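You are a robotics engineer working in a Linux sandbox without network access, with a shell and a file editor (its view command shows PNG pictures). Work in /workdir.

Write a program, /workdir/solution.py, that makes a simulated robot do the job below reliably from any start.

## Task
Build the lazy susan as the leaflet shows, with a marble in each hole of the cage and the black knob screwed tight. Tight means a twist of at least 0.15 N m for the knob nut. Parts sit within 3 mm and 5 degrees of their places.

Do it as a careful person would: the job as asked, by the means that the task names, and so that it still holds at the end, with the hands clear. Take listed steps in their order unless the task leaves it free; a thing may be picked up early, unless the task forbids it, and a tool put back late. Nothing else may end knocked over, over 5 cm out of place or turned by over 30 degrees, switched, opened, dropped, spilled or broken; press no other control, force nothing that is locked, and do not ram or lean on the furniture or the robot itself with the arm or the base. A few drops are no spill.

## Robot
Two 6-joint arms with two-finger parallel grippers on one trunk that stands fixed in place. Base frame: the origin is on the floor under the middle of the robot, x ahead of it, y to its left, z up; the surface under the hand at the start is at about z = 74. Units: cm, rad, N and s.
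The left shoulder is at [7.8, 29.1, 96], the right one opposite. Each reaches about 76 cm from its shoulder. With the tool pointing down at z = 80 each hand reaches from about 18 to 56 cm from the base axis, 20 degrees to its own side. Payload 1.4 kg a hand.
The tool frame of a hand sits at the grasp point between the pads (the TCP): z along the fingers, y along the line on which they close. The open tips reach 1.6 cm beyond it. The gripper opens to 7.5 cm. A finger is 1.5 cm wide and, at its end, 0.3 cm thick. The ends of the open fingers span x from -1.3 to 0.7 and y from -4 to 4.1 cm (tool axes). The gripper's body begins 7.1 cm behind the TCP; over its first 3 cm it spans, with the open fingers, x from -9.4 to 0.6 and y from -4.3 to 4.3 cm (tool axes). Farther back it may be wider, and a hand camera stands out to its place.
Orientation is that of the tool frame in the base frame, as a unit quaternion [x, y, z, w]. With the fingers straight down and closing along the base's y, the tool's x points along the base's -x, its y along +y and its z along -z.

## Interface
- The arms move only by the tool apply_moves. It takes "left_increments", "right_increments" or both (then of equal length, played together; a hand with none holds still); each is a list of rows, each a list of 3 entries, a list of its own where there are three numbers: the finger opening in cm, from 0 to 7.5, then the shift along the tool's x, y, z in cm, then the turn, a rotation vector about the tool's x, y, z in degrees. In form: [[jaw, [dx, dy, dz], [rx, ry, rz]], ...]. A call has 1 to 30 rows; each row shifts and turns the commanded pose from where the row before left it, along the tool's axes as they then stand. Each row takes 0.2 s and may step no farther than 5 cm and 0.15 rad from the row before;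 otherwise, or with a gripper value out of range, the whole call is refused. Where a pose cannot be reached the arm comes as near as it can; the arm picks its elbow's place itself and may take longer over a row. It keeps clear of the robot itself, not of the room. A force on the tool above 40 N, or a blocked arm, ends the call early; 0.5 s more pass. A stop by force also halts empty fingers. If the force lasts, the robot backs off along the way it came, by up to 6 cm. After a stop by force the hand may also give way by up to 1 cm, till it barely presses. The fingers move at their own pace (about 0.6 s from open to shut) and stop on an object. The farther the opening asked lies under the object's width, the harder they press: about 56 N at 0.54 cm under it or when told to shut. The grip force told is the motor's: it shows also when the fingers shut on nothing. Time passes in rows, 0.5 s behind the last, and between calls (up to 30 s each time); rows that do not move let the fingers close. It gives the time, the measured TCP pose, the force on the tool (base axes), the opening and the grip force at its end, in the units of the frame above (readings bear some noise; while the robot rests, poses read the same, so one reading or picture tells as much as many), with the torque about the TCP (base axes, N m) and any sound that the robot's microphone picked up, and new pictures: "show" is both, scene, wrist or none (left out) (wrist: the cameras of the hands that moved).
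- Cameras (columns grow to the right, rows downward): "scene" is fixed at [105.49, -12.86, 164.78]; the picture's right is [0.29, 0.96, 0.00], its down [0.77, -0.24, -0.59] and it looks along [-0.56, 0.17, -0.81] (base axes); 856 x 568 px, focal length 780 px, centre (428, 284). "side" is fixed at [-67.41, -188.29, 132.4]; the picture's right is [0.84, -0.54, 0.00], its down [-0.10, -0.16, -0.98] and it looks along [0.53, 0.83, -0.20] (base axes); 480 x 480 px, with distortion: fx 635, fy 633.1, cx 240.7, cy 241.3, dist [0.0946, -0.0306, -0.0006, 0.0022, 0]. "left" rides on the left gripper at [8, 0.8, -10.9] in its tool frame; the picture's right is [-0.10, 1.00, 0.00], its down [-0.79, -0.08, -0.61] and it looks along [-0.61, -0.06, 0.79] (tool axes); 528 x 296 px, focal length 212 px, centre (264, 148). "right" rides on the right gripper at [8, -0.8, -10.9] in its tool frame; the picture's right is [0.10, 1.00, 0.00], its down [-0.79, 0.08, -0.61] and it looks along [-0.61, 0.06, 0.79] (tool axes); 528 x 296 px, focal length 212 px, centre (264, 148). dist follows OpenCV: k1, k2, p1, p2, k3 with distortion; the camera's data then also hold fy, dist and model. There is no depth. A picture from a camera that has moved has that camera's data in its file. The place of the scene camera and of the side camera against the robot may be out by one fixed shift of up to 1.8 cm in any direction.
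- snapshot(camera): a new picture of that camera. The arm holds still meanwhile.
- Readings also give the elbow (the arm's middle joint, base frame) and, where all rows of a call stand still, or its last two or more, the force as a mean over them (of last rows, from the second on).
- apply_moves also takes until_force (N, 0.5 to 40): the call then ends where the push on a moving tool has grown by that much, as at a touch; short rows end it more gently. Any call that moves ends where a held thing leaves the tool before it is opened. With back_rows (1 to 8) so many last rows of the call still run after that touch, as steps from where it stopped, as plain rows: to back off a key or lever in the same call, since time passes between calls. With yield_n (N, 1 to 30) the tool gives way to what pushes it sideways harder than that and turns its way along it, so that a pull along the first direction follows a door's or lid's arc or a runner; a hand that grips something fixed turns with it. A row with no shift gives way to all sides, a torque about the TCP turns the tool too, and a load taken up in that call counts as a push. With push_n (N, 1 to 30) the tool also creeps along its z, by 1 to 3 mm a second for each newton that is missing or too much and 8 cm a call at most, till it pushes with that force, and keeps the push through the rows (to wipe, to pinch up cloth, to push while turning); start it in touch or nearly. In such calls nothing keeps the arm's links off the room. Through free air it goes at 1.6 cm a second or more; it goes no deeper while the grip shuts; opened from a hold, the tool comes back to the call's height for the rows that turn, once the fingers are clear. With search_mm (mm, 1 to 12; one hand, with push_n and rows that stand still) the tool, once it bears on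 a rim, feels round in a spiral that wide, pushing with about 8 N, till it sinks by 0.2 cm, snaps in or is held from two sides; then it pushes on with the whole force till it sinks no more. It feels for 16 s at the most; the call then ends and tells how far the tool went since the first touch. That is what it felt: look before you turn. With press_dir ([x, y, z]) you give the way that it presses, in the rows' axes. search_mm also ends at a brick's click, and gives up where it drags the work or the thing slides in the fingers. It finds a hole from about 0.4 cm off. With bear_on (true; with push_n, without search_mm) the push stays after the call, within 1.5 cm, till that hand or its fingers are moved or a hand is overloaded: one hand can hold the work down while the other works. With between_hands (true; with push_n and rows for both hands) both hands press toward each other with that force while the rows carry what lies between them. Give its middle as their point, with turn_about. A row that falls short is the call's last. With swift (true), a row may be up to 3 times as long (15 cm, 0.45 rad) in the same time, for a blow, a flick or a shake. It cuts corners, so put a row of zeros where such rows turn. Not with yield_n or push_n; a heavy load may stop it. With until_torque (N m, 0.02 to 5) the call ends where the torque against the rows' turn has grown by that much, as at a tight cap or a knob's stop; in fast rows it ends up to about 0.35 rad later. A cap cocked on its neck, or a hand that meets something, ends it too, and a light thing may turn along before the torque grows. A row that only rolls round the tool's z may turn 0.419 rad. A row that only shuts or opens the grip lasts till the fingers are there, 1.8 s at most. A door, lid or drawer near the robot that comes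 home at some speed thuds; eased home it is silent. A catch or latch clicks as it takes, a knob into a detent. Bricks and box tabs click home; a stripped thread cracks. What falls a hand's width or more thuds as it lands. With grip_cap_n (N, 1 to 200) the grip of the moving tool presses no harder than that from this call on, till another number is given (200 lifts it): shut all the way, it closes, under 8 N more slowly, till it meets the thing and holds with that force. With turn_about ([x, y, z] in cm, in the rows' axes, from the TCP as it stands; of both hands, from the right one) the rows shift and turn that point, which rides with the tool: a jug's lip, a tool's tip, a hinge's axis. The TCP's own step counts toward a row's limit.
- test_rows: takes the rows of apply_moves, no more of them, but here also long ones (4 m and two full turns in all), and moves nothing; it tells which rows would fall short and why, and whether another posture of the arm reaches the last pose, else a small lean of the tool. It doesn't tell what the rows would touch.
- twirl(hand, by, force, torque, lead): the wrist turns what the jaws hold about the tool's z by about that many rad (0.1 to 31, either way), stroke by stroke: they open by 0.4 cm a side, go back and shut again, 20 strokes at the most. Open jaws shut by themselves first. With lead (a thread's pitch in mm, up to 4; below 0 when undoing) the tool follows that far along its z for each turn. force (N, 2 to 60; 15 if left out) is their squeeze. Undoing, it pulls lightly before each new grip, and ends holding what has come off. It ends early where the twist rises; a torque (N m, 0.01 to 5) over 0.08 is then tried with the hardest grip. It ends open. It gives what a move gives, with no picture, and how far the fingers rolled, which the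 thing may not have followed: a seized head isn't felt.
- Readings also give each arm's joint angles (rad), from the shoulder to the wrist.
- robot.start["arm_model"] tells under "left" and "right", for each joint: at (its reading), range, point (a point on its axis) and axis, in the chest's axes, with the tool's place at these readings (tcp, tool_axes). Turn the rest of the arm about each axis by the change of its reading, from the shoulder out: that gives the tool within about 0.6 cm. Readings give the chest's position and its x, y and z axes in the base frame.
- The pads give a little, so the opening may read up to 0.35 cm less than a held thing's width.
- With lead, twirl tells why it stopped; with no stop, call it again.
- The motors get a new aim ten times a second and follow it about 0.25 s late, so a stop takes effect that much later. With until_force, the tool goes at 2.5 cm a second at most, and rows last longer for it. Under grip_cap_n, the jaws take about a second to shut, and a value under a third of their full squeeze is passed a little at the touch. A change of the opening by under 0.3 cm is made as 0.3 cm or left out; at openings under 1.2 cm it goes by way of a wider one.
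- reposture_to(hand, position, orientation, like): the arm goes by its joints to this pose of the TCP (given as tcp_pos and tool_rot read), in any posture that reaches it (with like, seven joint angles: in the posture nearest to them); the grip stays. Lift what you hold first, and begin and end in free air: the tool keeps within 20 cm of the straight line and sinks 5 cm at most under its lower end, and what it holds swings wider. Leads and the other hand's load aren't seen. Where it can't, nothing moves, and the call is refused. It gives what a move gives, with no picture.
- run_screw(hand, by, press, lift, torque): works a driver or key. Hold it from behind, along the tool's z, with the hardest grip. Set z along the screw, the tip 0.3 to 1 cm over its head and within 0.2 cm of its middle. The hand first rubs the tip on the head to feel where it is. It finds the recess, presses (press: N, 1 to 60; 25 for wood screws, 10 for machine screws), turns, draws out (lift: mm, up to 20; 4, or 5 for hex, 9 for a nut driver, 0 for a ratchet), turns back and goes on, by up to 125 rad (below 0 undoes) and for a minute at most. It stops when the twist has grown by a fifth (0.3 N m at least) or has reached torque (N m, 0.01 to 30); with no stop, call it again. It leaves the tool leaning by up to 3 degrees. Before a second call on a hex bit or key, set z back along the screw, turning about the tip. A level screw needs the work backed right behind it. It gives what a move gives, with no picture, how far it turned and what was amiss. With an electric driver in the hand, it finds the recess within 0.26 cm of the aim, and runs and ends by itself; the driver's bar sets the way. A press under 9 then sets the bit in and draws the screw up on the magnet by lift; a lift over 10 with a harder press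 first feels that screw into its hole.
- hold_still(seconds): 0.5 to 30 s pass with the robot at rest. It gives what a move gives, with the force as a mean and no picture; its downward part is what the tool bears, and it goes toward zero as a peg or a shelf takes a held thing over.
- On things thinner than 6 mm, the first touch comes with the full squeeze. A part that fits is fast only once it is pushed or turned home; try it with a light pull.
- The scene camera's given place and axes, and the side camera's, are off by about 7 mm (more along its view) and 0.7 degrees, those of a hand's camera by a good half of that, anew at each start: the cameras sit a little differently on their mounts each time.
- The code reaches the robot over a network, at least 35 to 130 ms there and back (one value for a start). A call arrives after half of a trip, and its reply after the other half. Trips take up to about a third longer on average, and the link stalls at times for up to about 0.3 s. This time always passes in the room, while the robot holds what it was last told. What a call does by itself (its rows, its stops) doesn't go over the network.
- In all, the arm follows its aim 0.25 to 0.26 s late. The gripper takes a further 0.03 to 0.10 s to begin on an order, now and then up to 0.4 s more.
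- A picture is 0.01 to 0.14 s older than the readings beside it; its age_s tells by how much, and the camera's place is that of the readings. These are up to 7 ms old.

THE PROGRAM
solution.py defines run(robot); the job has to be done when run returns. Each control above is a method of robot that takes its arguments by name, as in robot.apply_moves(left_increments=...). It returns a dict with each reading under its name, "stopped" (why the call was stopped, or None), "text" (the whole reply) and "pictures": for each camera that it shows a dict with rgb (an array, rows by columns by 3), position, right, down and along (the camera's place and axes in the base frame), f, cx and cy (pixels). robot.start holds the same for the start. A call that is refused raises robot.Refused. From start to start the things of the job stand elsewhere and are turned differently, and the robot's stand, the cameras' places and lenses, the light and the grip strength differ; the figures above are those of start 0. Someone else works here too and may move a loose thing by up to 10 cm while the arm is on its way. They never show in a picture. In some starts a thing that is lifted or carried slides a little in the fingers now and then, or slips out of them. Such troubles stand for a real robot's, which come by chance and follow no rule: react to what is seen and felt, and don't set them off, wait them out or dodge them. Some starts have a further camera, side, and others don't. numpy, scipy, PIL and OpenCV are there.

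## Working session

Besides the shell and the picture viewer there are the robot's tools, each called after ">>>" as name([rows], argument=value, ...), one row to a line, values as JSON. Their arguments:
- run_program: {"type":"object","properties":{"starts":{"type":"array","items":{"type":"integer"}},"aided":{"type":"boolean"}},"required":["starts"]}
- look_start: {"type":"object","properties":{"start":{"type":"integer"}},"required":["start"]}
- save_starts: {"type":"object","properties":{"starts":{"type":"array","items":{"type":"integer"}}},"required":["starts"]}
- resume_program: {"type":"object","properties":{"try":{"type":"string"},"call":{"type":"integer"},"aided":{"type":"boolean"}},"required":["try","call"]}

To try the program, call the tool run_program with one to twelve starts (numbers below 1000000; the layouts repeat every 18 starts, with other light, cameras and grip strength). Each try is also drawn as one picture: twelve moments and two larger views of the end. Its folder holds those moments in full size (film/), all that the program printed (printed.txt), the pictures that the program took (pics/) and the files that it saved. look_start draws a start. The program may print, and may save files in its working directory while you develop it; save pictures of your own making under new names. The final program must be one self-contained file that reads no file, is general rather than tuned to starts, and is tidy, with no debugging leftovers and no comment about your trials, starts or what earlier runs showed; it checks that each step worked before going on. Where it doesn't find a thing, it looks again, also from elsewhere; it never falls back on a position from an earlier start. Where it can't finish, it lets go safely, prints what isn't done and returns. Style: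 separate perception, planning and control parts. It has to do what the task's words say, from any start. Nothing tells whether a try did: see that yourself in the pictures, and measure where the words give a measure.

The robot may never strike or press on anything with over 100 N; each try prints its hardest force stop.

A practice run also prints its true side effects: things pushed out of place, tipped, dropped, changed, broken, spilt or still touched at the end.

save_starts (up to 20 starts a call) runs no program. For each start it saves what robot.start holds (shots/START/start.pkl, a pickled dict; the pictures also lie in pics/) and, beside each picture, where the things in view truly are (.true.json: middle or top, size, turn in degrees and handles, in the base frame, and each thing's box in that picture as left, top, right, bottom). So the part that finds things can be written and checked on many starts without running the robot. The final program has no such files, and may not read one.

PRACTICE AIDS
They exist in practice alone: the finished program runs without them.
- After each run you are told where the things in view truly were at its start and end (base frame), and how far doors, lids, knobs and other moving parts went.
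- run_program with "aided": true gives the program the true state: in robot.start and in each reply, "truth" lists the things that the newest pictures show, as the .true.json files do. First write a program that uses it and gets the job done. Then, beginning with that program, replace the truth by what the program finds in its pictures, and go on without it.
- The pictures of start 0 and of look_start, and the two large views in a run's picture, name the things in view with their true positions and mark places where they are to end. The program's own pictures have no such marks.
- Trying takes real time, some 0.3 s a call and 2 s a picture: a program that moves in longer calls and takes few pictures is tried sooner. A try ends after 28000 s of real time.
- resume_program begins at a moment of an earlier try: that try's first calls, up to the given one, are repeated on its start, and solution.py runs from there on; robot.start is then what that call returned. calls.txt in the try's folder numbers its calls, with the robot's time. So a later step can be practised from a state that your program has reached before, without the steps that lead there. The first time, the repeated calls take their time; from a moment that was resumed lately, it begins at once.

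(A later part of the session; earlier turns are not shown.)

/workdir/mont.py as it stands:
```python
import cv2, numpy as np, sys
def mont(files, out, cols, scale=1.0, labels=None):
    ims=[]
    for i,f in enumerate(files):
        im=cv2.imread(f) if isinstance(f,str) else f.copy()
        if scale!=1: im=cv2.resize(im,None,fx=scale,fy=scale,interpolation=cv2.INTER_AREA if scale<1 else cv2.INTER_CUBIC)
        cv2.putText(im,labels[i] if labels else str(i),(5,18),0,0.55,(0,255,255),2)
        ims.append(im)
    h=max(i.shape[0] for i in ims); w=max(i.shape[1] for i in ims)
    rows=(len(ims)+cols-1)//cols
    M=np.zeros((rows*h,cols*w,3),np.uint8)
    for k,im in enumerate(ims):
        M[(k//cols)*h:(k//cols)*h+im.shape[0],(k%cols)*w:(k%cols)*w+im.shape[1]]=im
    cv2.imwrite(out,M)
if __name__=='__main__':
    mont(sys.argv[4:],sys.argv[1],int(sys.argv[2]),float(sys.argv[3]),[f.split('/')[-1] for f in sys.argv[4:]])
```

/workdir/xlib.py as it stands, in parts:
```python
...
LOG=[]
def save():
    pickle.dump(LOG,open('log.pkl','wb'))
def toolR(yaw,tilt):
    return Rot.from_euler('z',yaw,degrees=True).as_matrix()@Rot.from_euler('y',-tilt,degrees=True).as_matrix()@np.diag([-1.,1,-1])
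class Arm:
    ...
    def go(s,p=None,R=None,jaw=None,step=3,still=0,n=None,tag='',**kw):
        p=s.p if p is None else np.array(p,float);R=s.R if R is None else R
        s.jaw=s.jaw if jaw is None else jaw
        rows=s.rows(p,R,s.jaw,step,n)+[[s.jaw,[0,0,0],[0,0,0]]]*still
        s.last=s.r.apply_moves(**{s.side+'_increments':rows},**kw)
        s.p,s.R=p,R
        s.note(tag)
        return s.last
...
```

>>> run_program(starts=[0], aided=true)

```text
start 0: the program ran to its end; ended at 70 s after 56 calls; force stops 0; side effects: none; picture: runs/002_start0/film.png
truly, at the start (base frame, cm): turntable base middle [58.5, 1.1, 78.8], turned 116.0 degrees; bush middle [65.5, -37.0, 77.3], turned -90.0 degrees; marble cage middle [62.0, -25.0, 75.6], turned -90.0 degrees; marble middle [39.0, -21.0, 75.1], turned -37.0 degrees; marble middle [50.5, -24.8, 75.9], turned 180.0 degrees; marble middle [46.9, -29.3, 76.2], turned 177.0 degrees; marble middle [46.4, -8.0, 75.1], turned -118.0 degrees; marble middle [45.7, -20.0, 75.9], turned 170.0 degrees; marble middle [37.2, -30.7, 75.1], turned 83.0 degrees; turntable top middle [54.4, 31.0, 76.2], turned -80.0 degrees; thick washer middle [58.0, -37.0, 75.0], turned -90.0 degrees; knob nut middle [44.1, -36.5, 76.6], turned 71.0 degrees; yellow t-shirt middle [51.7, -58.6, 76.3], its own corners (two of the hem, then the upper outer ends) [[53.7, -67.5, 74.2], [59.6, -60.5, 75.5], [60.5, -53.1, 75.1], [41.6, -62.1, 74.1]], the middle of its top edge [55.0, -47.9, 75.4], 24% lying open; turntable tray middle [54.4, 31.0, 74.7], turned -80.0 degrees; marble tray middle [56.5, -28.5, 75.0], turned -90.0 degrees
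truly, at the end (base frame, cm): turntable base middle [58.5, 1.1, 78.8], turned 116.0 degrees; bush middle [65.5, -37.0, 77.3], turned -90.0 degrees; marble cage middle [62.0, -25.0, 75.6], turned -90.0 degrees; marble middle [39.0, -21.0, 75.1], turned -37.0 degrees; marble middle [50.5, -24.8, 75.9], turned 180.0 degrees; marble middle [46.9, -29.3, 76.2], turned 177.0 degrees; marble middle [46.4, -8.0, 75.1], turned -118.0 degrees; marble middle [45.7, -20.0, 75.9], turned 170.0 degrees; marble middle [37.2, -30.7, 75.1], turned 83.0 degrees; turntable top middle [54.4, 31.0, 76.2], turned -80.0 degrees; thick washer middle [58.0, -37.0, 75.0], turned -90.0 degrees; knob nut middle [44.1, -36.5, 76.6], turned 71.0 degrees; turntable tray middle [54.4, 31.0, 74.7], turned -80.0 degrees; marble tray middle [56.5, -28.5, 75.0], turned -90.0 degrees; yellow t-shirt middle [51.7, -58.6, 76.3], its own corners (two of the hem, then the upper outer ends) [[53.7, -67.5, 74.2], [59.6, -60.5, 75.5], [60.5, -53.1, 75.1], [41.6, -62.1, 74.1]], the middle of its top edge [55.0, -47.9, 75.4], 24% lying open; leaflet middle [82.5, 0.0, 87.3], turned -90.0 degrees
truly, parts that move: brown carton back wall turns from 90 (shut) to 0 (open) degrees: 178 at the start, 178 to 178 on the way, 178 at the end; brown carton right bottom flap turns from 90 (shut) to 0 (open) degrees: -0 at the start, -0 to -0 on the way, -0 at the end; brown carton back bottom flap turns from 90 (shut) to 0 (open) degrees: 0 at the start, 0 to 0 on the way, 0 at the end
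0.33] F [-9.2, 1.4, 0.4] T [0.01, 0.11, 0.02] w 7.5 0.1 
up right t 40.4 cmd [ 55. -37.  88.] err [ 0.56 -0.07 -0.07] rot [-0.38 -1.22 -0.5 ] F [9.0, -0.5, -0.5] T [-0.02, -0.07, -0.09] w 7.5 0.1 
pic right t 42.1 cmd [ 44.1 -36.5  82. ] err [ 0.12  0.23 -0.19] rot [-0.13 -0.22 -0.45] F [4.4, -0.1, -0.4] T [-0.01, -0.04, -0.04] w 7.5 0.2 
up right t 43.9 cmd [ 39. -21.  84.] err [-0.2  -0.03 -0.24] rot [0.23 0.46 1.03] F [5.9, 1.7, -2.0] T [0.03, -0.02, 0.03] w 7.5 0.1 
pic right t 44.9 cmd [ 39. -21.  78.] err [-0.45 -0.05  0.27] rot [0.11 1.26 0.34] F [-0.4, 0.8, 2.6] T [0.01, 0.09, 0.02] w 7.5 0.0 
up right t 46.5 cmd [ 39. -21.  92.] err [ 0.47  0.27 -0.45] rot [ 0.57 -0.8   0.46] F [1.3, -0.6, -1.5] T [0.07, -0.02, 0.05] w 7.5 0.0 
pic right t 48.7 cmd [52. -4. 90.] err [-0.11  0.02  0.06] rot [ 0.45 -0.11 -0.99] F [-9.4, -5.3, -1.8] T [0.03, 0.0, -0.04] w 7.5 0.0 
pic right t 50.0 cmd [57.  0. 88.] err [-0.7  -0.38 -0.11] rot [-0.85  1.69  0.14] F [-9.0, -5.9, -0.5] T [0.0, 0.08, 0.03] w 7.5 0.0 
away right t 53.4 cmd [ 35. -35.  95.] err [ 0.16  0.04 -0.31] rot [ 0.34 -0.69 -0.69] F [5.5, -1.0, 1.1] T [0.1, -0.03, -0.06] w 7.5 0.0 
pic left t 55.8 cmd [48. 31. 90.] err [ 0.2  -0.04 -0.1 ] rot [ 0.11 -1.03  0.69] F [-7.4, -0.1, -0.6] T [-0.03, -0.05, 0.05] w 7.5 0.0 
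pic left t 57.4 cmd [54.4 31.  82. ] err [-0.29  0.05  0.27] rot [0.22 0.71 0.13] F [-11.4, 1.1, 0.1] T [0.01, 0.07, 0.03] w 7.5 0.0 
pic left t 59.6 cmd [50. 10. 92.] err [ 0.37 -0.26  0.21] rot [-0.72 -0.97  0.46] F [-6.1, 2.0, -1.1] T [-0.03, -0.06, 0.03] w 7.5 0.1 
pic left t 61.2 cmd [57.  2. 88.] err [-0.28  0.21  0.09] rot [0.29 0.79 0.87] F [2.4, -1.8, 0.9] T [0.1, 0.09, 0.09] w 7.5 0.0 
away left t 63.1 cmd [45. 10. 95.] err [ 0.38 -0.31 -0.29] rot [-0.7  -0.85  0.77] F [6.5, -4.3, 0.3] T [-0.03, -0.04, 0.09] w 7.5 0.0 
jaw left t 64.5 cmd [45. 10. 95.] err [ 0.01 -0.03 -0.27] rot [-0.2  -0.04  0.21] F [9.0, -5.4, 0.9] T [0.02, -0.02, 0.07] w 5.0 0.1 
jaw left t 65.9 cmd [45. 10. 95.] err [-0.04 -0.06 -0.17] rot [-0.27 -0.25  0.33] F [8.3, -4.5, 2.8] T [-0.02, -0.03, 0.06] w 3.0 0.1 
jaw left t 67.3 cmd [45. 10. 95.] err [-0.04 -0.02  0.12] rot [-0.21 -0.03  0.32] F [-7.2, 3.2, -2.4] T [0.02, -0.07, 0.06] w 2.0 0.1 
jaw left t 68.8 cmd [45. 10. 95.] err [-0.03 -0.02  0.16] rot [-0.21 -0.03  0.32] F [-8.0, 4.4, -2.9] T [-0.01, -0.04, 0.05] w 1.0 0.0 
jaw left t 70.2 cmd [45. 10. 95.] err [-0.28  0.1  -0.24] rot [0.06 0.49 0.21] F [8.4, -5.1, 3.1] T [0.04, 0.03, 0.06] w 0.0 42.6
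```

```bash
cd /workdir; ls runs/002_start0 runs/002_start0/*/ | head -70 | tr '\n' ' '; head -75 runs/002_start0/printed.txt | cut -c1-420; head -5 runs/002_start0/calls.txt | cut -c1-300
```

```text
runs/002_start0: calls.txt film film.png log.pkl pics printed.txt solution.py  runs/002_start0/film/: 00_0s.png 01_6s.png 02_12s.png 03_23s.png 04_28s.png 05_34s.png 06_39s.png 07_45s.png 08_50s.png 09_61s.png 10_67s.png 11_70s.png  runs/002_start0/pics/: 000_left.json 000_left.png 000_right.json 000_right.png 000_scene.json 000_scene.png 000_side.json 000_side.png 004_right.json 004_right.png 037_right.json 037_right.png 038_right.json 038_right.png 039_right.json 039_right.png 041_right.json 041_right.png 042_right.json 042_right.png 044_right.json 044_right.png 044_scene.json 044_scene.png 046_right.json 046_right.png 048_right.json 048_right.png 051_right.json 051_right.png 052_right.json 052_right.png 055_left.json 055_left.png 057_left.json 057_left.png 058_left.json 058_left.png 059_left.json 059_left.png 059_scene.json 059_scene.png 061_left.json 061_left.png 062_left.json 062_left.png <class 'list'> [{'name': 'turntable base', 'centre': [58.5, 1.1, 78.8], 'size': [19.0, 19.0, 9.6], 'yaw': 116.0, 'tilt': 0, 'foot_top_z': [74.0, 83.6]}, {'name': 'bush', 'centre': [65.5, -37.0, 77.3], 'size': [2.0, 2.0, 5.5], 'yaw': -90.0, 'tilt': 0, 'foot_top_z': [74.6, 80.1]}, {'name': 'marble cage', 'centre': [62.0, -25.0, 75.6], 'size': [16.2, 16.2, 2.0], 'yaw': -90.0, 'tilt': 0, 'foot_top_z': [74.6, 76.6]}, {'na
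still right t 1.2 cmd [ 25.87 -46.42  96.04] err [ 0.   -0.01  0.  ] rot [-0.11  0.    0.  ] F [0.5, 0.1, -0.2] T [0.02, 0.0, 0.01] w 7.5 0.0 
still right t 2.4 cmd [ 25.87 -46.42  96.04] err [ 0.   -0.01  0.  ] rot [-0.11  0.    0.  ] F [0.1, -1.2, -0.3] T [0.01, 0.03, -0.02] w 7.5 0.1 
still right t 3.6 cmd [ 25.87 -46.42  96.04] err [0. 0. 0.] rot [-0.11  0.    0.  ] F [0.9, 0.2, -0.1] T [-0.02, -0.01, 0.01] w 7.5 0.1 
pic right t 6.1 cmd [ 40. -28.  96.] err [ 0.11 -0.02  0.05] rot [ 0.34 -0.92  1.03] F [-6.2, -0.9, -1.9] T [0.0, -0.09, 0.05] w 7.5 0.0 
time_s: 6.1
left_tcp_pos: [29.79, 15.11, 101.57]
left_tool_rot: [0.005, 1.0, -0.005, 0.002]
left_ft_force: [-0.9, -0.1, 0.0]
left_torque: [-0.04, 0.0, 0.03]
left_grip_width: 7.5
left_gripper_force: 0.1
left_joint angles: [0.483, 0.182, 0.0, 1.485, 1.468, 1.562, 0.473]
left_elbow: [12.0, 26.9, 122.0]
right_tcp_pos: [40.11, -28.02, 96.05]
right_tool_rot: [-0.009, 1.0, 0.003, 0.008]
right_ft_force: [-6.2, -0.9, -1.9]
right_torque: [0.0, -0.09, 0.05]
right_grip_width: 7.5
right_gripper_force: 0.0
right_joint angles: [0.052, 0.428, 0.0, 1.377, 1.321, 1.566, 0.033]
right_elbow: [18.91, -29.3, 119.99]
right joints allow a turn about the tool's z of: [2.094, -2.094]
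chest position: [-0.0, 0.01, 96.02]
chest axes: [[1.0, 0.0, 0.0], [0.0, 1.0, 0.0], [0.0, 0.0, 1.0]]
['stopped', 'text', 'time_s', 'left_tcp_pos', 'left_tool_rot', 'left_ft_force', 'left_torque', 'left_grip_width', 'left_gripper_force', 'left_joint angles', 'left_elbow', 'right_tcp_pos', 'right_tool_rot', 'right_ft_force', 'right_torque', 'right_grip_width', 'right_gripper_force', 'right_joint angles', 'right_elbow', "right joints allow a turn about the tool's z of", 'chest position', 'chest axes', 'truth', 'picture
still right t 7.3 cmd [ 40. -28.  96.] err [-0.04  0.03  0.08] rot [ 0.34 -0.46  0.57] F [-6.7, -0.4, -3.1] T [0.06, -0.01, 0.03] w 7.5 0.1 
still right t 8.5 cmd [ 40. -28.  96.] err [-0.04  0.03  0.08] rot [ 0.34 -0.46  0.57] F [-5.9, -0.8, -3.1] T [0.05, -0.06, 0.07] w 7.5 0.1 
small right t 9.3 cmd [ 40.2 -28.   96. ] err [-0.07  0.    0.07] rot [ 0.34 -0.46  0.57] F [-7.6, -0.3, -3.1] T [0.02, -0.03, 0.06] w 7.5 0.1 
small right t 10.1 cmd [ 40.4 -28.   96. ] err [-0.05  0.08  0.01] rot [ 0.34 -0.34  0.57] F [-6.9, -0.2, -1.7] T [0.03, -0.08, 0.04] w 7.5 0.0 
small right t 10.9 cmd [ 40.6 -28.   96. ] err [-0.04  0.06 -0.02] rot [ 0.34 -0.34  0.46] F [-7.6, -0.7, -2.4] T [0.05, 0.0, 0.05] w 7.5 0.0 
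small right t 11.8 cmd [ 40.8 -28.   96. ] err [ 0.07  0.06 -0.09] rot [ 0.34 -0.34  0.46] F [-7.2, -0.1, -1.9] T [0.02, -0.03, 0.02] w 7.5 0.1 
small right t 12.6 cmd [ 41. -28.  96.] err [ 0.04  0.05 -0.02] rot [ 0.34 -0.34  0.46] F [-6.8, -0.8, -2.3] T [0.03, -0.05, 0.03] w 7.5 0.0 
small right t 13.4 cmd [ 40.8 -28.   96. ] err [ 0.08  0.04 -0.11] rot [ 0.34 -0.11  0.46] F [3.8, 0.4, 1.2] T [0.06, -0.03, 0.03] w 7.5 0.0 
small right t 14.2 cmd [ 40.6 -28.   96. ] err [ 0.14  0.02 -0.16] rot [0.34 0.11 0.34] F [7.0, 0.7, 1.7] T [0.05, -0.04, 0.04] w 7.5 0.0 
small right t 15.2 cmd [ 40.4 -28.   96. ] err [-0.    0.1  -0.19] rot [0.23 0.34 0.46] F [7.8, 0.8, 1.3] T [0.04, 0.0, 0.05] w 7.5 0.1 
small right t 16.0 cmd [ 40.2 -28.   96. ] err [-0.03  0.09 -0.14] rot [0.23 0.46 0.46] F [7.5, -0.8, 0.9] T [0.06, 0.01, 0.03] w 7.5 0.1 
small right t 16.8 cmd [ 40. -28.  96.] err [-0.03  0.04 -0.16] rot [0.23 0.69 0.46] F [7.0, -0.3, 2.2] T [0.04, 0.04, 0.03] w 7.5 0.0 
small right t 17.6 cmd [ 40.  -27.8  96. ] err [-0.03 -0.02 -0.17] rot [0.23 0.57 0.46] F [5.5, -0.1, 1.4] T [0.03, 0.07, 0.06] w 7.5 0.0 
small right t 18.5 cmd [ 40.  -27.6  96. ] err [-0.06  0.01 -0.14] rot [0.23 0.57 0.46] F [1.8, -0.7, -0.7] T [0.02, 0.06, 0.06] w 7.5 0.1 
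small right t 19.3 cmd [ 40.  -27.4  96. ] err [-0.06  0.01 -0.14] rot [0.23 0.57 0.46] F [3.1, -0.7, 0.3] T [0.04, 0.02, 0.07] w 7.5 0.1 
small right t 20.1 cmd [ 40.  -27.2  96. ] err [-0.08 -0.04 -0.14] rot [0.23 0.57 0.46] F [1.1, -1.0, -0.4] T [0.05, 0.01, 0.03] w 7.5 0.1 
small right t 21.0 cmd [ 40. -27.  96.] err [-0.1  -0.05 -0.14] rot [0.23 0.57 0.46] F [-0.2, -0.6, -1.7] T [-0.01, 0.01, 0.06] w 7.5 0.1 
small right t 21.8 cmd [ 40.  -27.   96.2] err [-0.1  -0.05 -0.32] rot [0.23 0.57 0.46] F [1.9, -1.2, -1.1] T [0.02, 0.02, 0.04] w 7.5 0.0 
small right t 22.6 cmd [ 40.  -27.   96.4] err [ 0.06 -0.02 -0.34] rot [0.34 0.23 0.46] F [0.0, -0.6, -3.2] T [0.04, -0.04, 0.05] w 7.5 0.0 
small right t 23.4 cmd [ 40.  -27.   96.6] err [ 0.06 -0.02 -0.35] rot [0.34 0.23 0.34] F [0.6, -1.4, -2.2] T [0.04, -0.04, 0.06] w 7.5 0.1 
small right t 24.3 cmd [ 40.  -27.   96.8] err [ 0.03 -0.03 -0.3 ] rot [0.34 0.23 0.34] F [0.9, -0.4, -2.9] T [0.07, -0.04, 0.05] w 7.5 0.1 
small right t 25.1 cmd [ 40. -27.  97.] err [ 0.12 -0.08 -0.18] rot [ 0.34 -0.11  0.34] F [-2.6, 0.5, -2.7] T [0.06, -0.06, 0.03] w 7.5 0.1 
small right t 25.9 cmd [ 40.  -27.   96.8] err [ 0.08 -0.02 -0.  ] rot [0.34 0.11 0.46] F [5.8, -1.1, 2.2] T [0.06, 0.01, 0.01] w 7.5 0.2 
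small right t 26.7 cmd [ 40.  -27.   96.6] err [-0.18 -0.05 -0.06] rot [0.23 0.69 0.34] F [6.4, -1.0, 1.7] T [0.06, 0.07, 0.03] w 7.5 0.1 
small right t 27.6 cmd [ 40.  -27.   96.4] err [-0.18  0.   -0.03] rot [0.23 0.69 0.46] F [7.1, -0.5, 1.5] T [0.02, 0.08, 0.06] w 7.5 0.2 
small right t 28.4 cmd [ 40.  -27.   96.2] err [-0.15  0.02  0.  ] rot [0.23 0.57 0.46] F [4.6, -0.2, 1.4] T [0.04, 0.05, 0.07] w 7.5 0.2 
small right t 29.2 cmd [ 40. -27.  96.] err [-0.13  0.03 -0.02] rot [0.23 0.57 0.46] F [6.2, -0.7, 1.6] T [0.03, 0.03, 0.06] w 7.5 0.1 
pic right t 30.9 cmd [ 52. -25.  88.] err [-0.29 -0.1   0.3 ] rot [0.19 0.71 0.48] F [-8.4, -1.5, -1.1] T [0.08, 0.05, 0.03] w 7.5 0.1 
pic right t 32.3 cmd [ 60. -25.  83.] err [-0.76 -0.02  0.17] rot [-0.19  1.32 -0.69] F [-4.7, 0.1, 2.1] T [0.02, 0.09, -0.05] w 7.5 0.1 
pic right t 33.5 cmd [ 62. -25.  79.] err [-0.4  -0.15  0.15] rot [-0.21  0.31 -0.44] F [-7.0, -0.3, 1.9] T [0.0, 0.09, -0.09] w 7.5 0.0 
pic right t 35.4 cmd [ 60. -37.  85.] err [ 0.18 -0.09 -0.37] rot [-0.    0.14 -0.48] F [2.4, -0.2, -3.2] T [-0.04, -0.02, -0.08] w 7.5 0.0 
pic right t 36.6 cmd [ 58. -37.  78.] err [ 0.31 -0.14  0.37] rot [-0.24 -0.65 -0.4 ] F [-1.4, 0.0, 2.5] T [-0.01, -0.05, -0.09] w 7.5 0.1 
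up right t 37.8 cmd [ 58. -37.  86.] err [-0.28 -0.02 -0.46] rot [-0.11  0.76 -0.4 ] F [7.4, -1.6, 0.1] T [-0.01, 0.06, -0.07] w 7.5 0.0 
pic right t 39.0 cmd [ 65. -37.  83.] err [-0.45 -0.1   0.22] rot [-0.16  0.39  0.33] F [-9.2, 1.4, 0.4] T [0.01, 0.11, 0.02] w 7.5 0.1 
up right t 40.4 cmd [ 55. -37.  88.] err [ 0.56 -0.07 -0.07] rot [-0.38 -1.22 -0.5 ] F [9.0, -0.5, -0.5] T [-0.02, -0.07, -0.09] w 7.5 0.1 
pic right t 42.1 cmd [ 44.1 -36.5  82. ] err [ 0.12  0.23 -0.19] rot [-0.13 -0.22 -0.45] F [4.4, -0.1, -0.4] T [-0.01, -0.04, -0.04] w 7.5 0.2 
up right t 43.9 cmd [ 39. -21.  84.] err [-0.2  -0.03 -0.24] rot [0.23 0.46 1.03] F [5.9, 1.7, -2.0] T [0.03, -0.02, 0.03] w 7.5 0.1 
pic right t 44.9 cmd [ 39. -21.  78.] err [-0.45 -0.05  0.27] rot [0.11 1.26 0.34] F [-0.4, 0.8, 2.6] T [0.01, 0.09, 0.02] w 7.5 0.0 
up right t 46.5 cmd [ 39. -21.  92.] err [ 0.47  0.27 -0.45] rot [ 0.57 -0.8   0.46] F [1.3, -0.6, -1.5] T [0.07, -0.02, 0.05] w 7.5 0.0 
pic right t 48.7 cmd [52. -4. 90.] err [-0.11  0.02  0.06] rot [ 0.45 -0.11 -0.99] F [-9.4, -5.3, -1.8] T [0.03, 0.0, -0.04] w 7.5 0.0 
pic right t 50.0 cmd [57.  0. 88.] err [-0.7  -0.38 -0.11] rot [-0.85  1.69  0.14] F [-9.0, -5.9, -0.5] T [0.0, 0.08, 0.03] w 7.5 0.0 
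away right t 53.4 cmd [ 35. -35.  95.] err [ 0.16  0.04 -0.31] rot [ 0.34 -0.69 -0.69] F [5.5, -1.0, 1.1] T [0.1, -0.03, -0.06] w 7.5 0.0 
pic left t 55.8 cmd [48. 31. 90.] err [ 0.2  -0.04 -0.1 ] rot [ 0.11 -1.03  0.69] F [-7.4, -0.1, -0.6] T [-0.03, -0.05, 0.05] w 7.5 0.0 
pic left t 57.4 cmd [54.4 31.  82. ] err [-0.29  0.05  0.27] rot [0.22 0.71 0.13] F [-11.4, 1.1, 0.1] T [0.01, 0.07, 0.03] w 7.5 0.0 
pic left t 59.6 cmd [50. 10. 92.] err [ 0.37 -0.26  0.21] rot [-0.72 -0.97  0.46] F [-6.1, 2.0, -1.1] T [-0.03, -0.06, 0.03] w 7.5 0.1 
pic left t 61.2 cmd [57.  2. 88.] err [-0.28  0.21  0.09] rot [0.29 0.79 0.87] F [2.4, -1.8, 0.9] T [0.1, 0.09, 0.09] w 7.5 0.0 
away left t 63.1 cmd [45. 10. 95.] err [ 0.38 -0.31 -0.29] rot [-0.7  -0.85  0.77] F [6.5, -4.3, 0.3] T [-0.03, -0.04, 0.09] w 7.5 0.0 
jaw left t 64.5 cmd [45. 10. 95.] err [ 0.01 -0.03 -0.27] rot [-0.2  -0.04  0.21] F [9.0, -5.4, 0.9] T [0.02, -0.02, 0.07] w 5.0 0.1 
jaw left t 65.9 cmd [45. 10. 95.] err [-0.04 -0.06 -0.17] rot [-0.27 -0.25  0.33] F [8.3, -4.5, 2.8] T [-0.02, -0.03, 0.06] w 3.0 0.1 
1 1.2 s apply_moves
2 2.4 s apply_moves
3 3.6 s apply_moves
4 6.1 s apply_moves
5 7.3 s apply_moves
```

```bash
cd /workdir; P=runs/002_start0/pics; python3 mont.py v/a.png 2 1.6 $P/037_right.png $P/038_right.png $P/039_right.png $P/041_right.png $P/042_right.png $P/044_right.png $P/046_right.png $P/048_right.png;  python3 mont.py v/b.png 2 1.6 $P/051_right.png $P/052_right.png $P/055_left.png $P/057_left.png $P/058_left.png $P/059_left.png $P/062_left.png $P/065_left.png
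```

```text
(no output)
```

View /workdir/v/a.png

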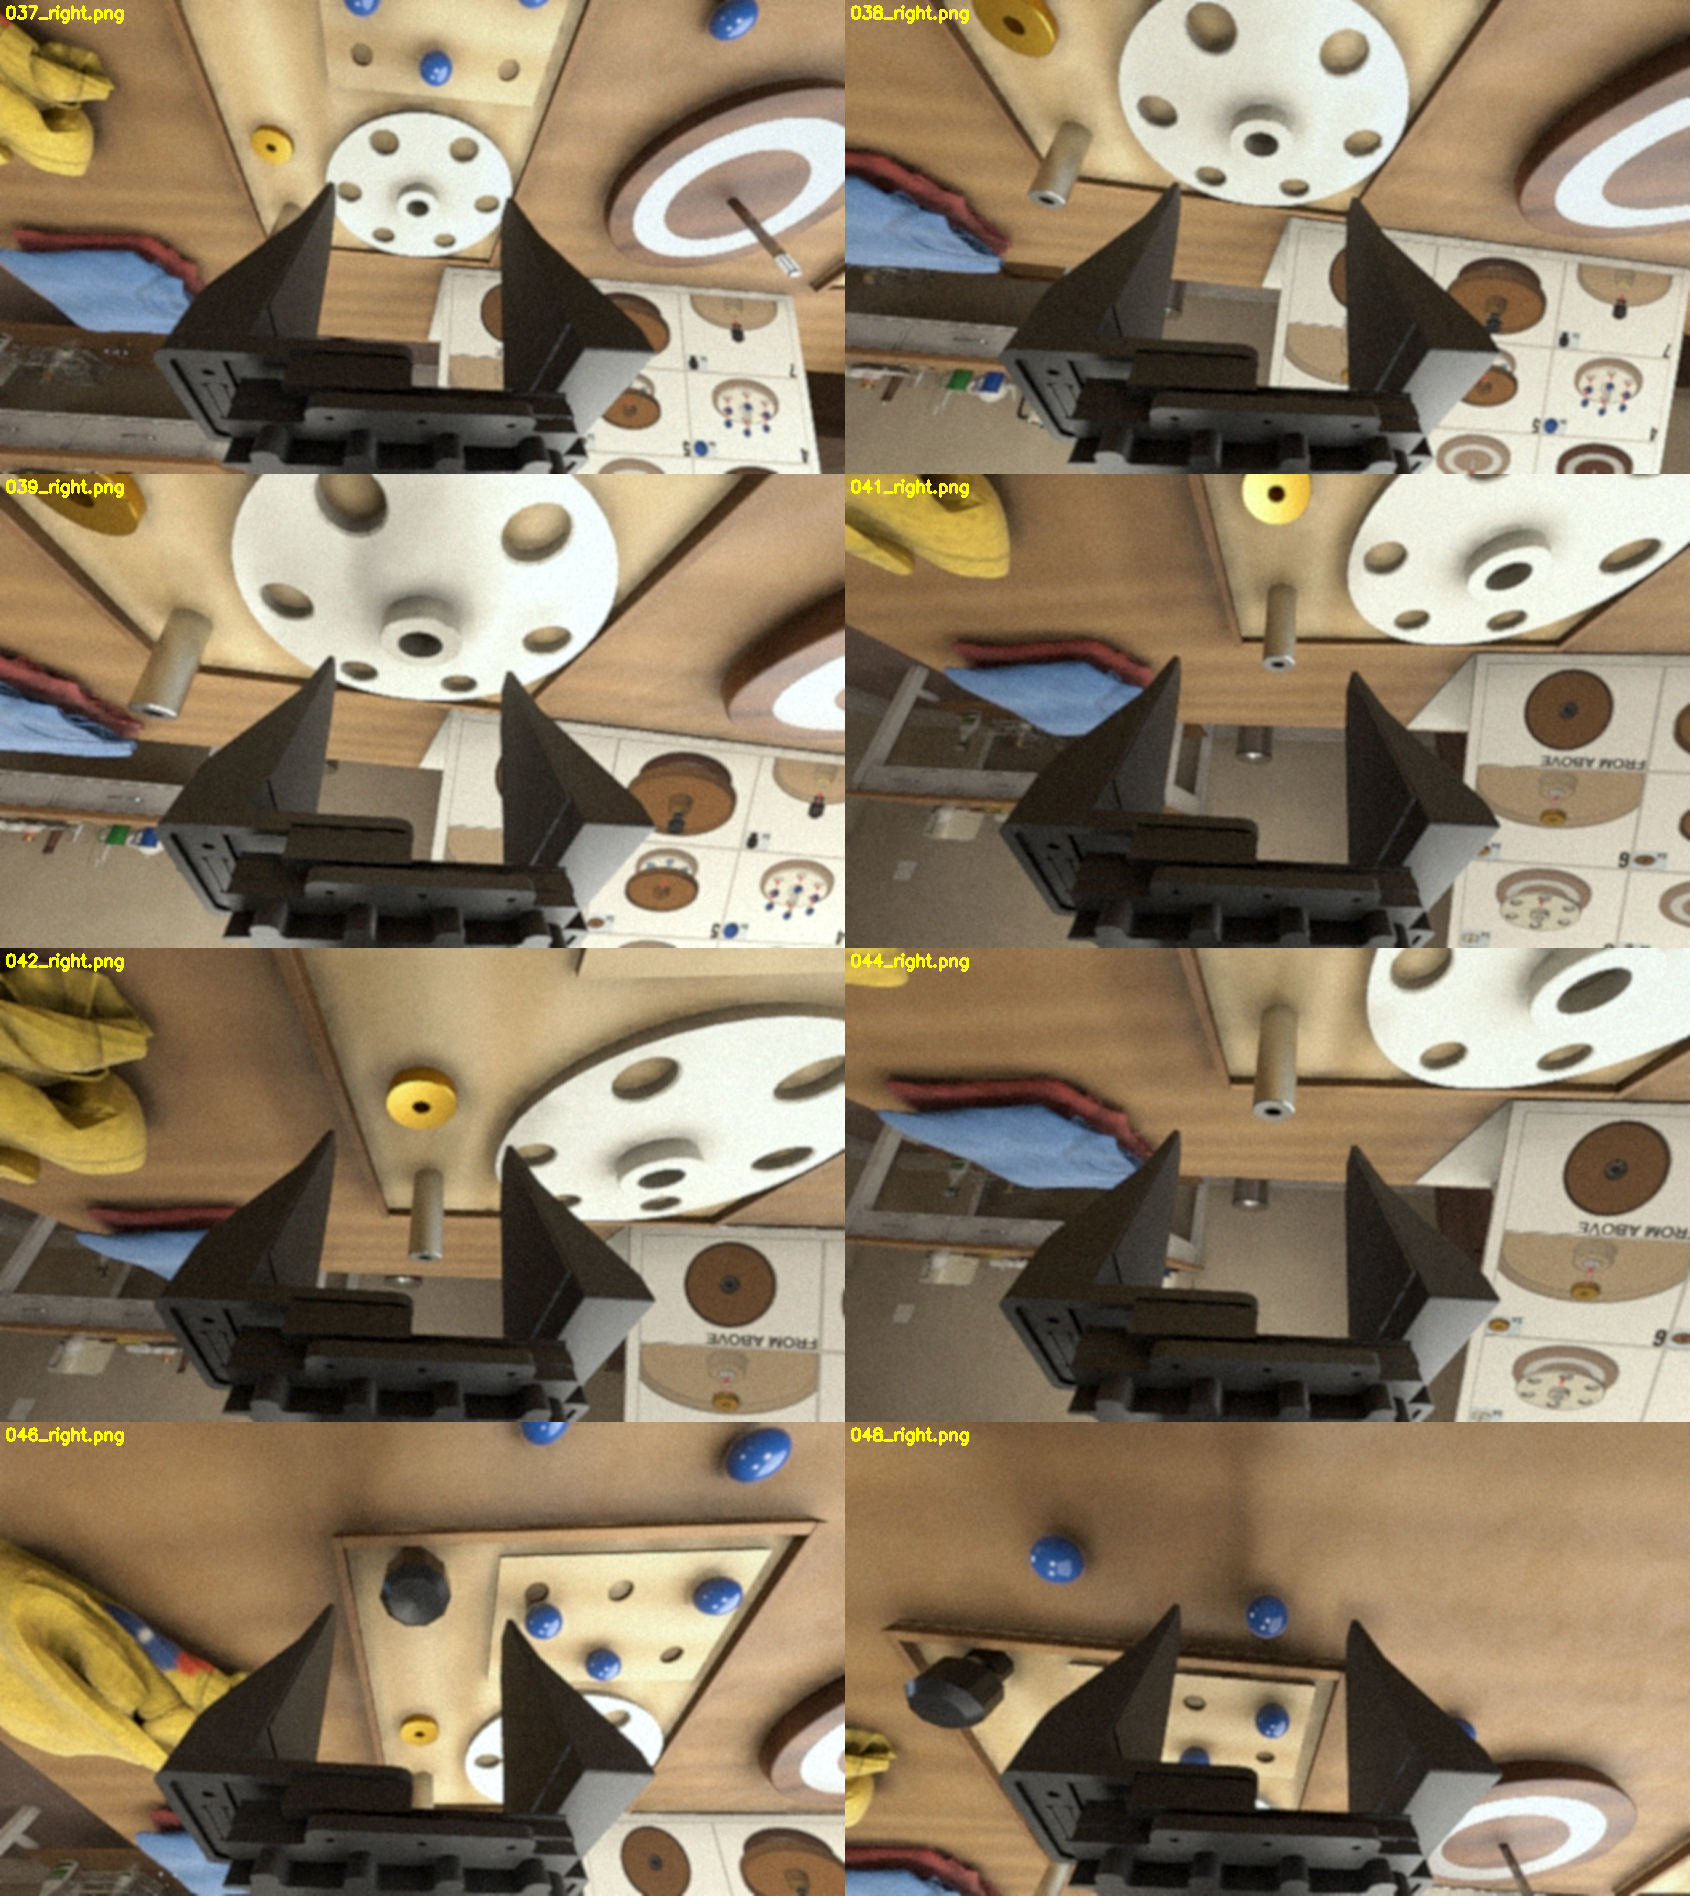

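View /workdir/v/b.png

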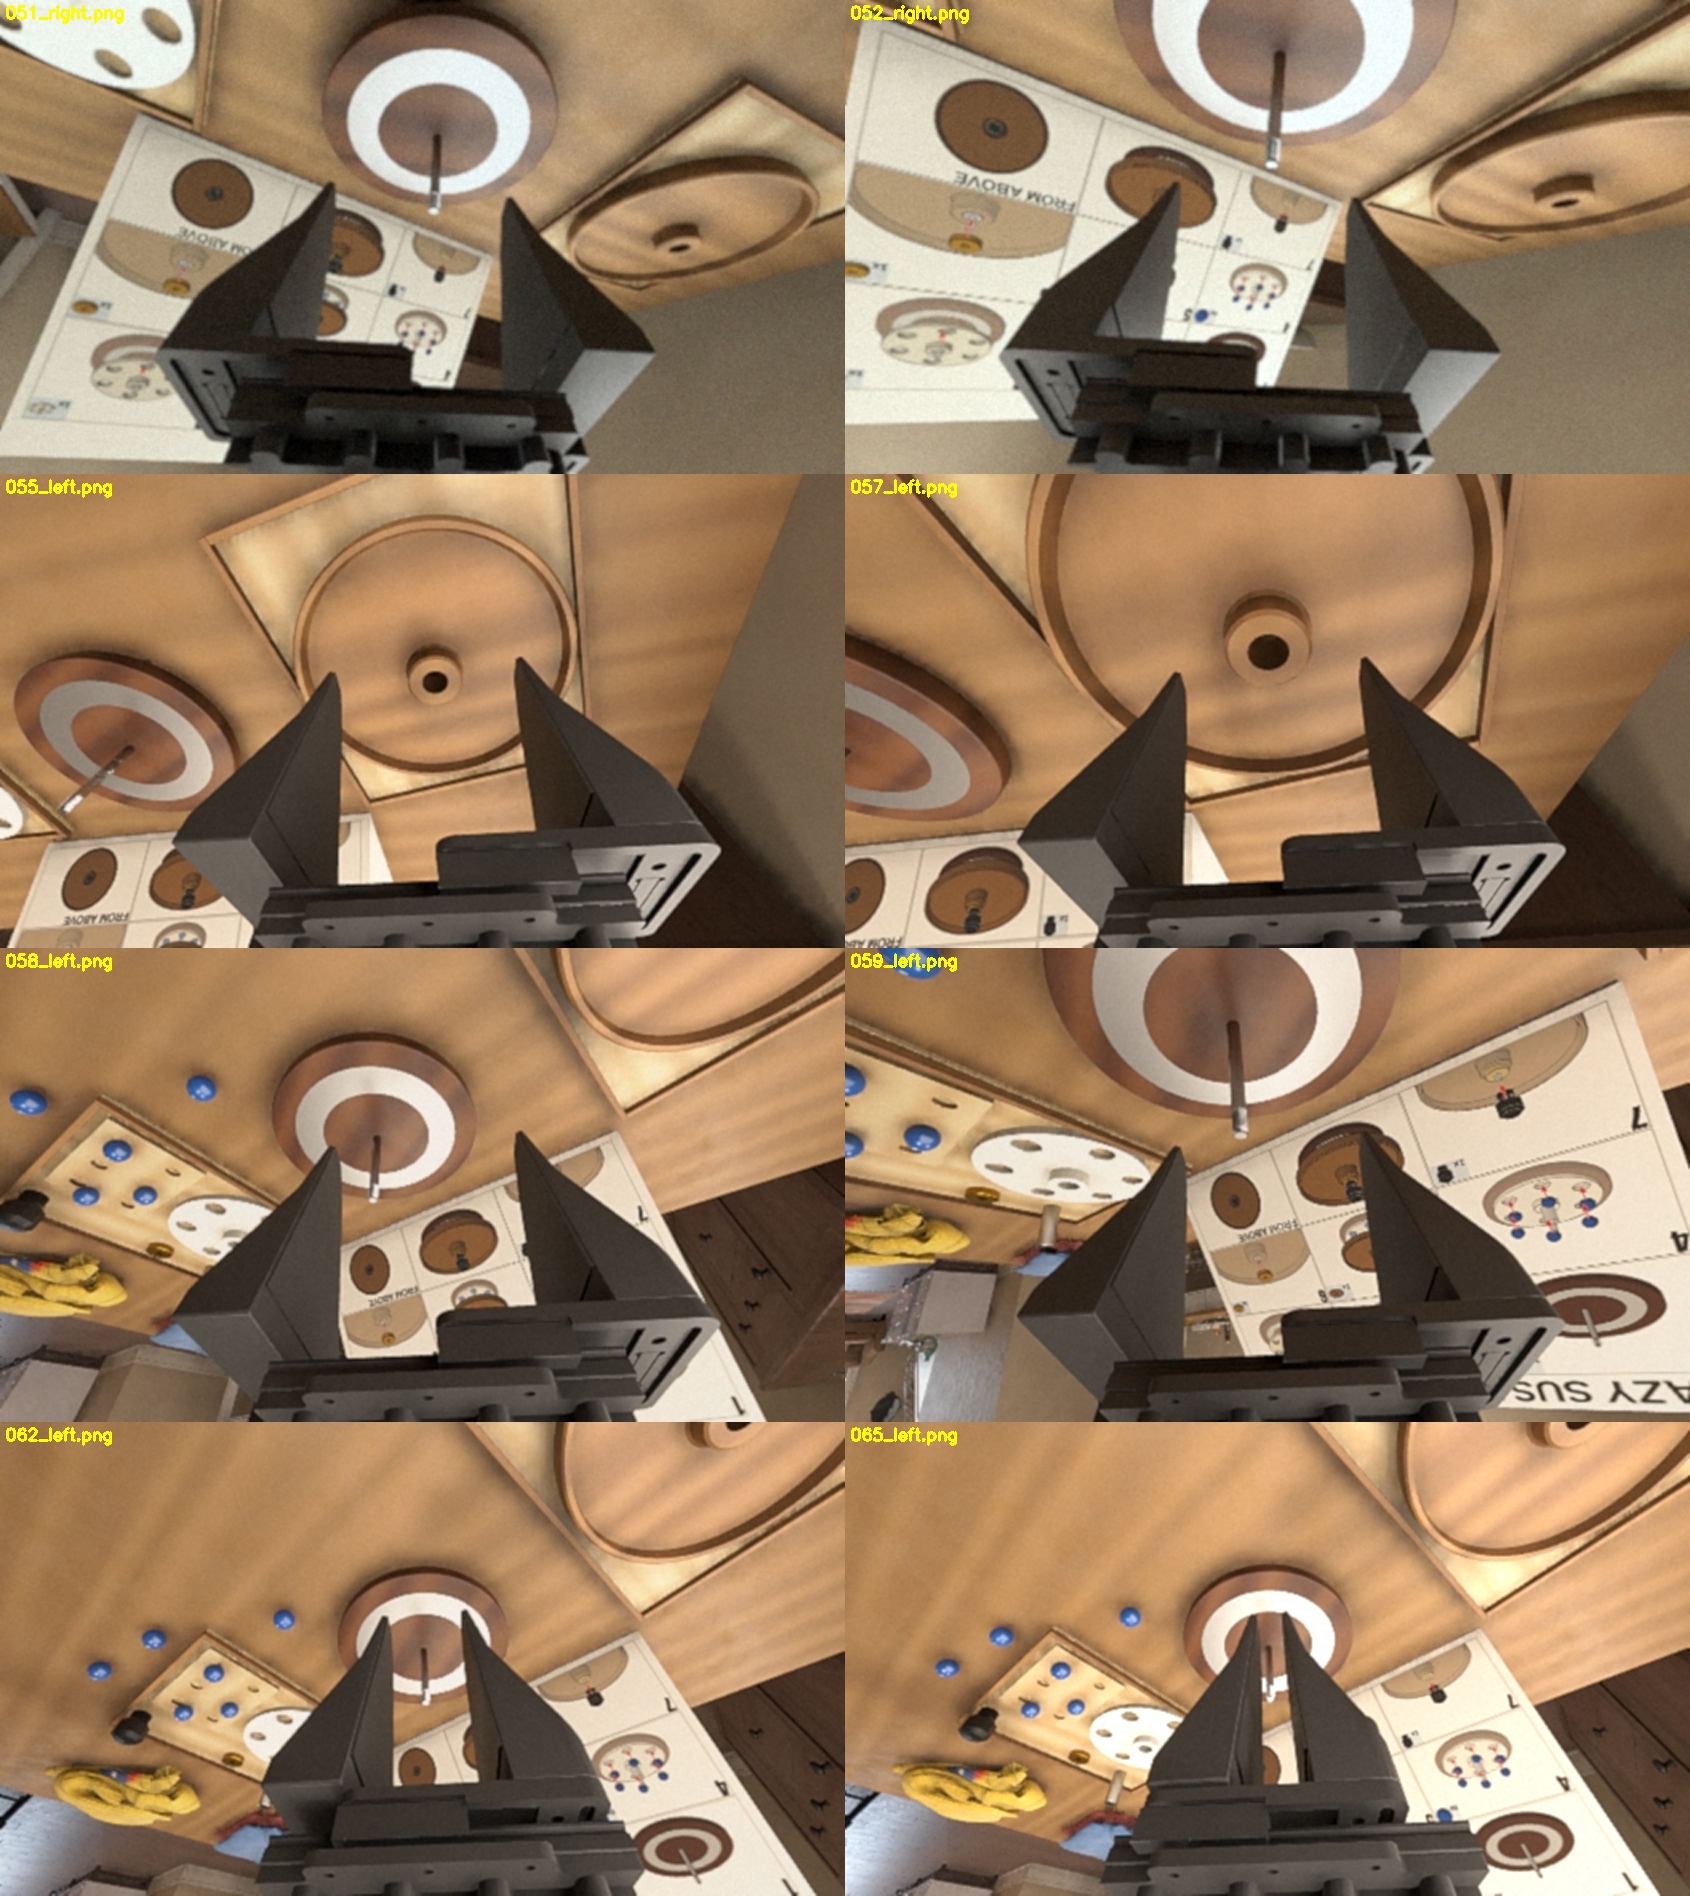

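```bash
cd /workdir
cat > e2.py <<'E'
def run(robot):
    rng=np.random.default_rng(1)
    try:
        R=Arm(robot,'right');L=Arm(robot,'left')
        tr={}
        for x in robot.start['truth']: tr[x['name']]=np.array(x['centre'])
        LOG.append(dict(robot.start,tag='start'))
        def look(A,tgt,n):
            sh=np.array([6,30 if A.side=='left' else -30])
            k=0
            while k<n:
                d=tgt[:2]-sh;az=np.degrees(np.arctan2(d[1],d[0]))
                yaw=az+rng.uniform(-55,55);tilt=rng.uniform(-8,35)
                Rm=toolR(yaw,tilt)
                dist=rng.uniform(17,36)
                ray=np.array([-0.61,0,0.79])+np.array([rng.uniform(0.1,0.3),rng.uniform(-.35,.35),0]);ray/=np.linalg.norm(ray)
                p=tgt-Rm@(np.array([8,0,-10.9])+dist*ray)
                cam=p+Rm@np.array([8,0,-10.9])
                if p[2]<87 or p[2]>104 or p[0]>62 or cam[2]<88: continue
                w=p-4.4*Rm[:,0]-24*Rm[:,2]
                if np.hypot(np.linalg.norm(w[:2]-sh)-2,w[2]-96)>49.5: continue
                A.go(p,Rm,step=4,still=2,show='wrist',tag='pic');k+=1
        L.go([25,40,100],toolR(20,0),tag='away')
        look(R,tr['marble cage'],18)
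        look(R,tr['turntable base']-[0,0,3],18)
        R.go([28,-40,100],toolR(-20,0),tag='away')
        for j in (6,4.5,3,2,1.2,7.5): R.go(jaw=j,still=2,show='wrist',tag='jaw')
        look(L,tr['turntable base']-[0,0,3],16)
        look(L,tr['turntable top'],14)
        L.go([28,30,100],toolR(0,0),tag='away')
        for j in (6,4.5,3,2,1.2,7.5): L.go(jaw=j,still=2,show='wrist',tag='jaw')
    finally: save()
E
cat xlib.py e2.py > solution.py
```

```text
(no output)
```

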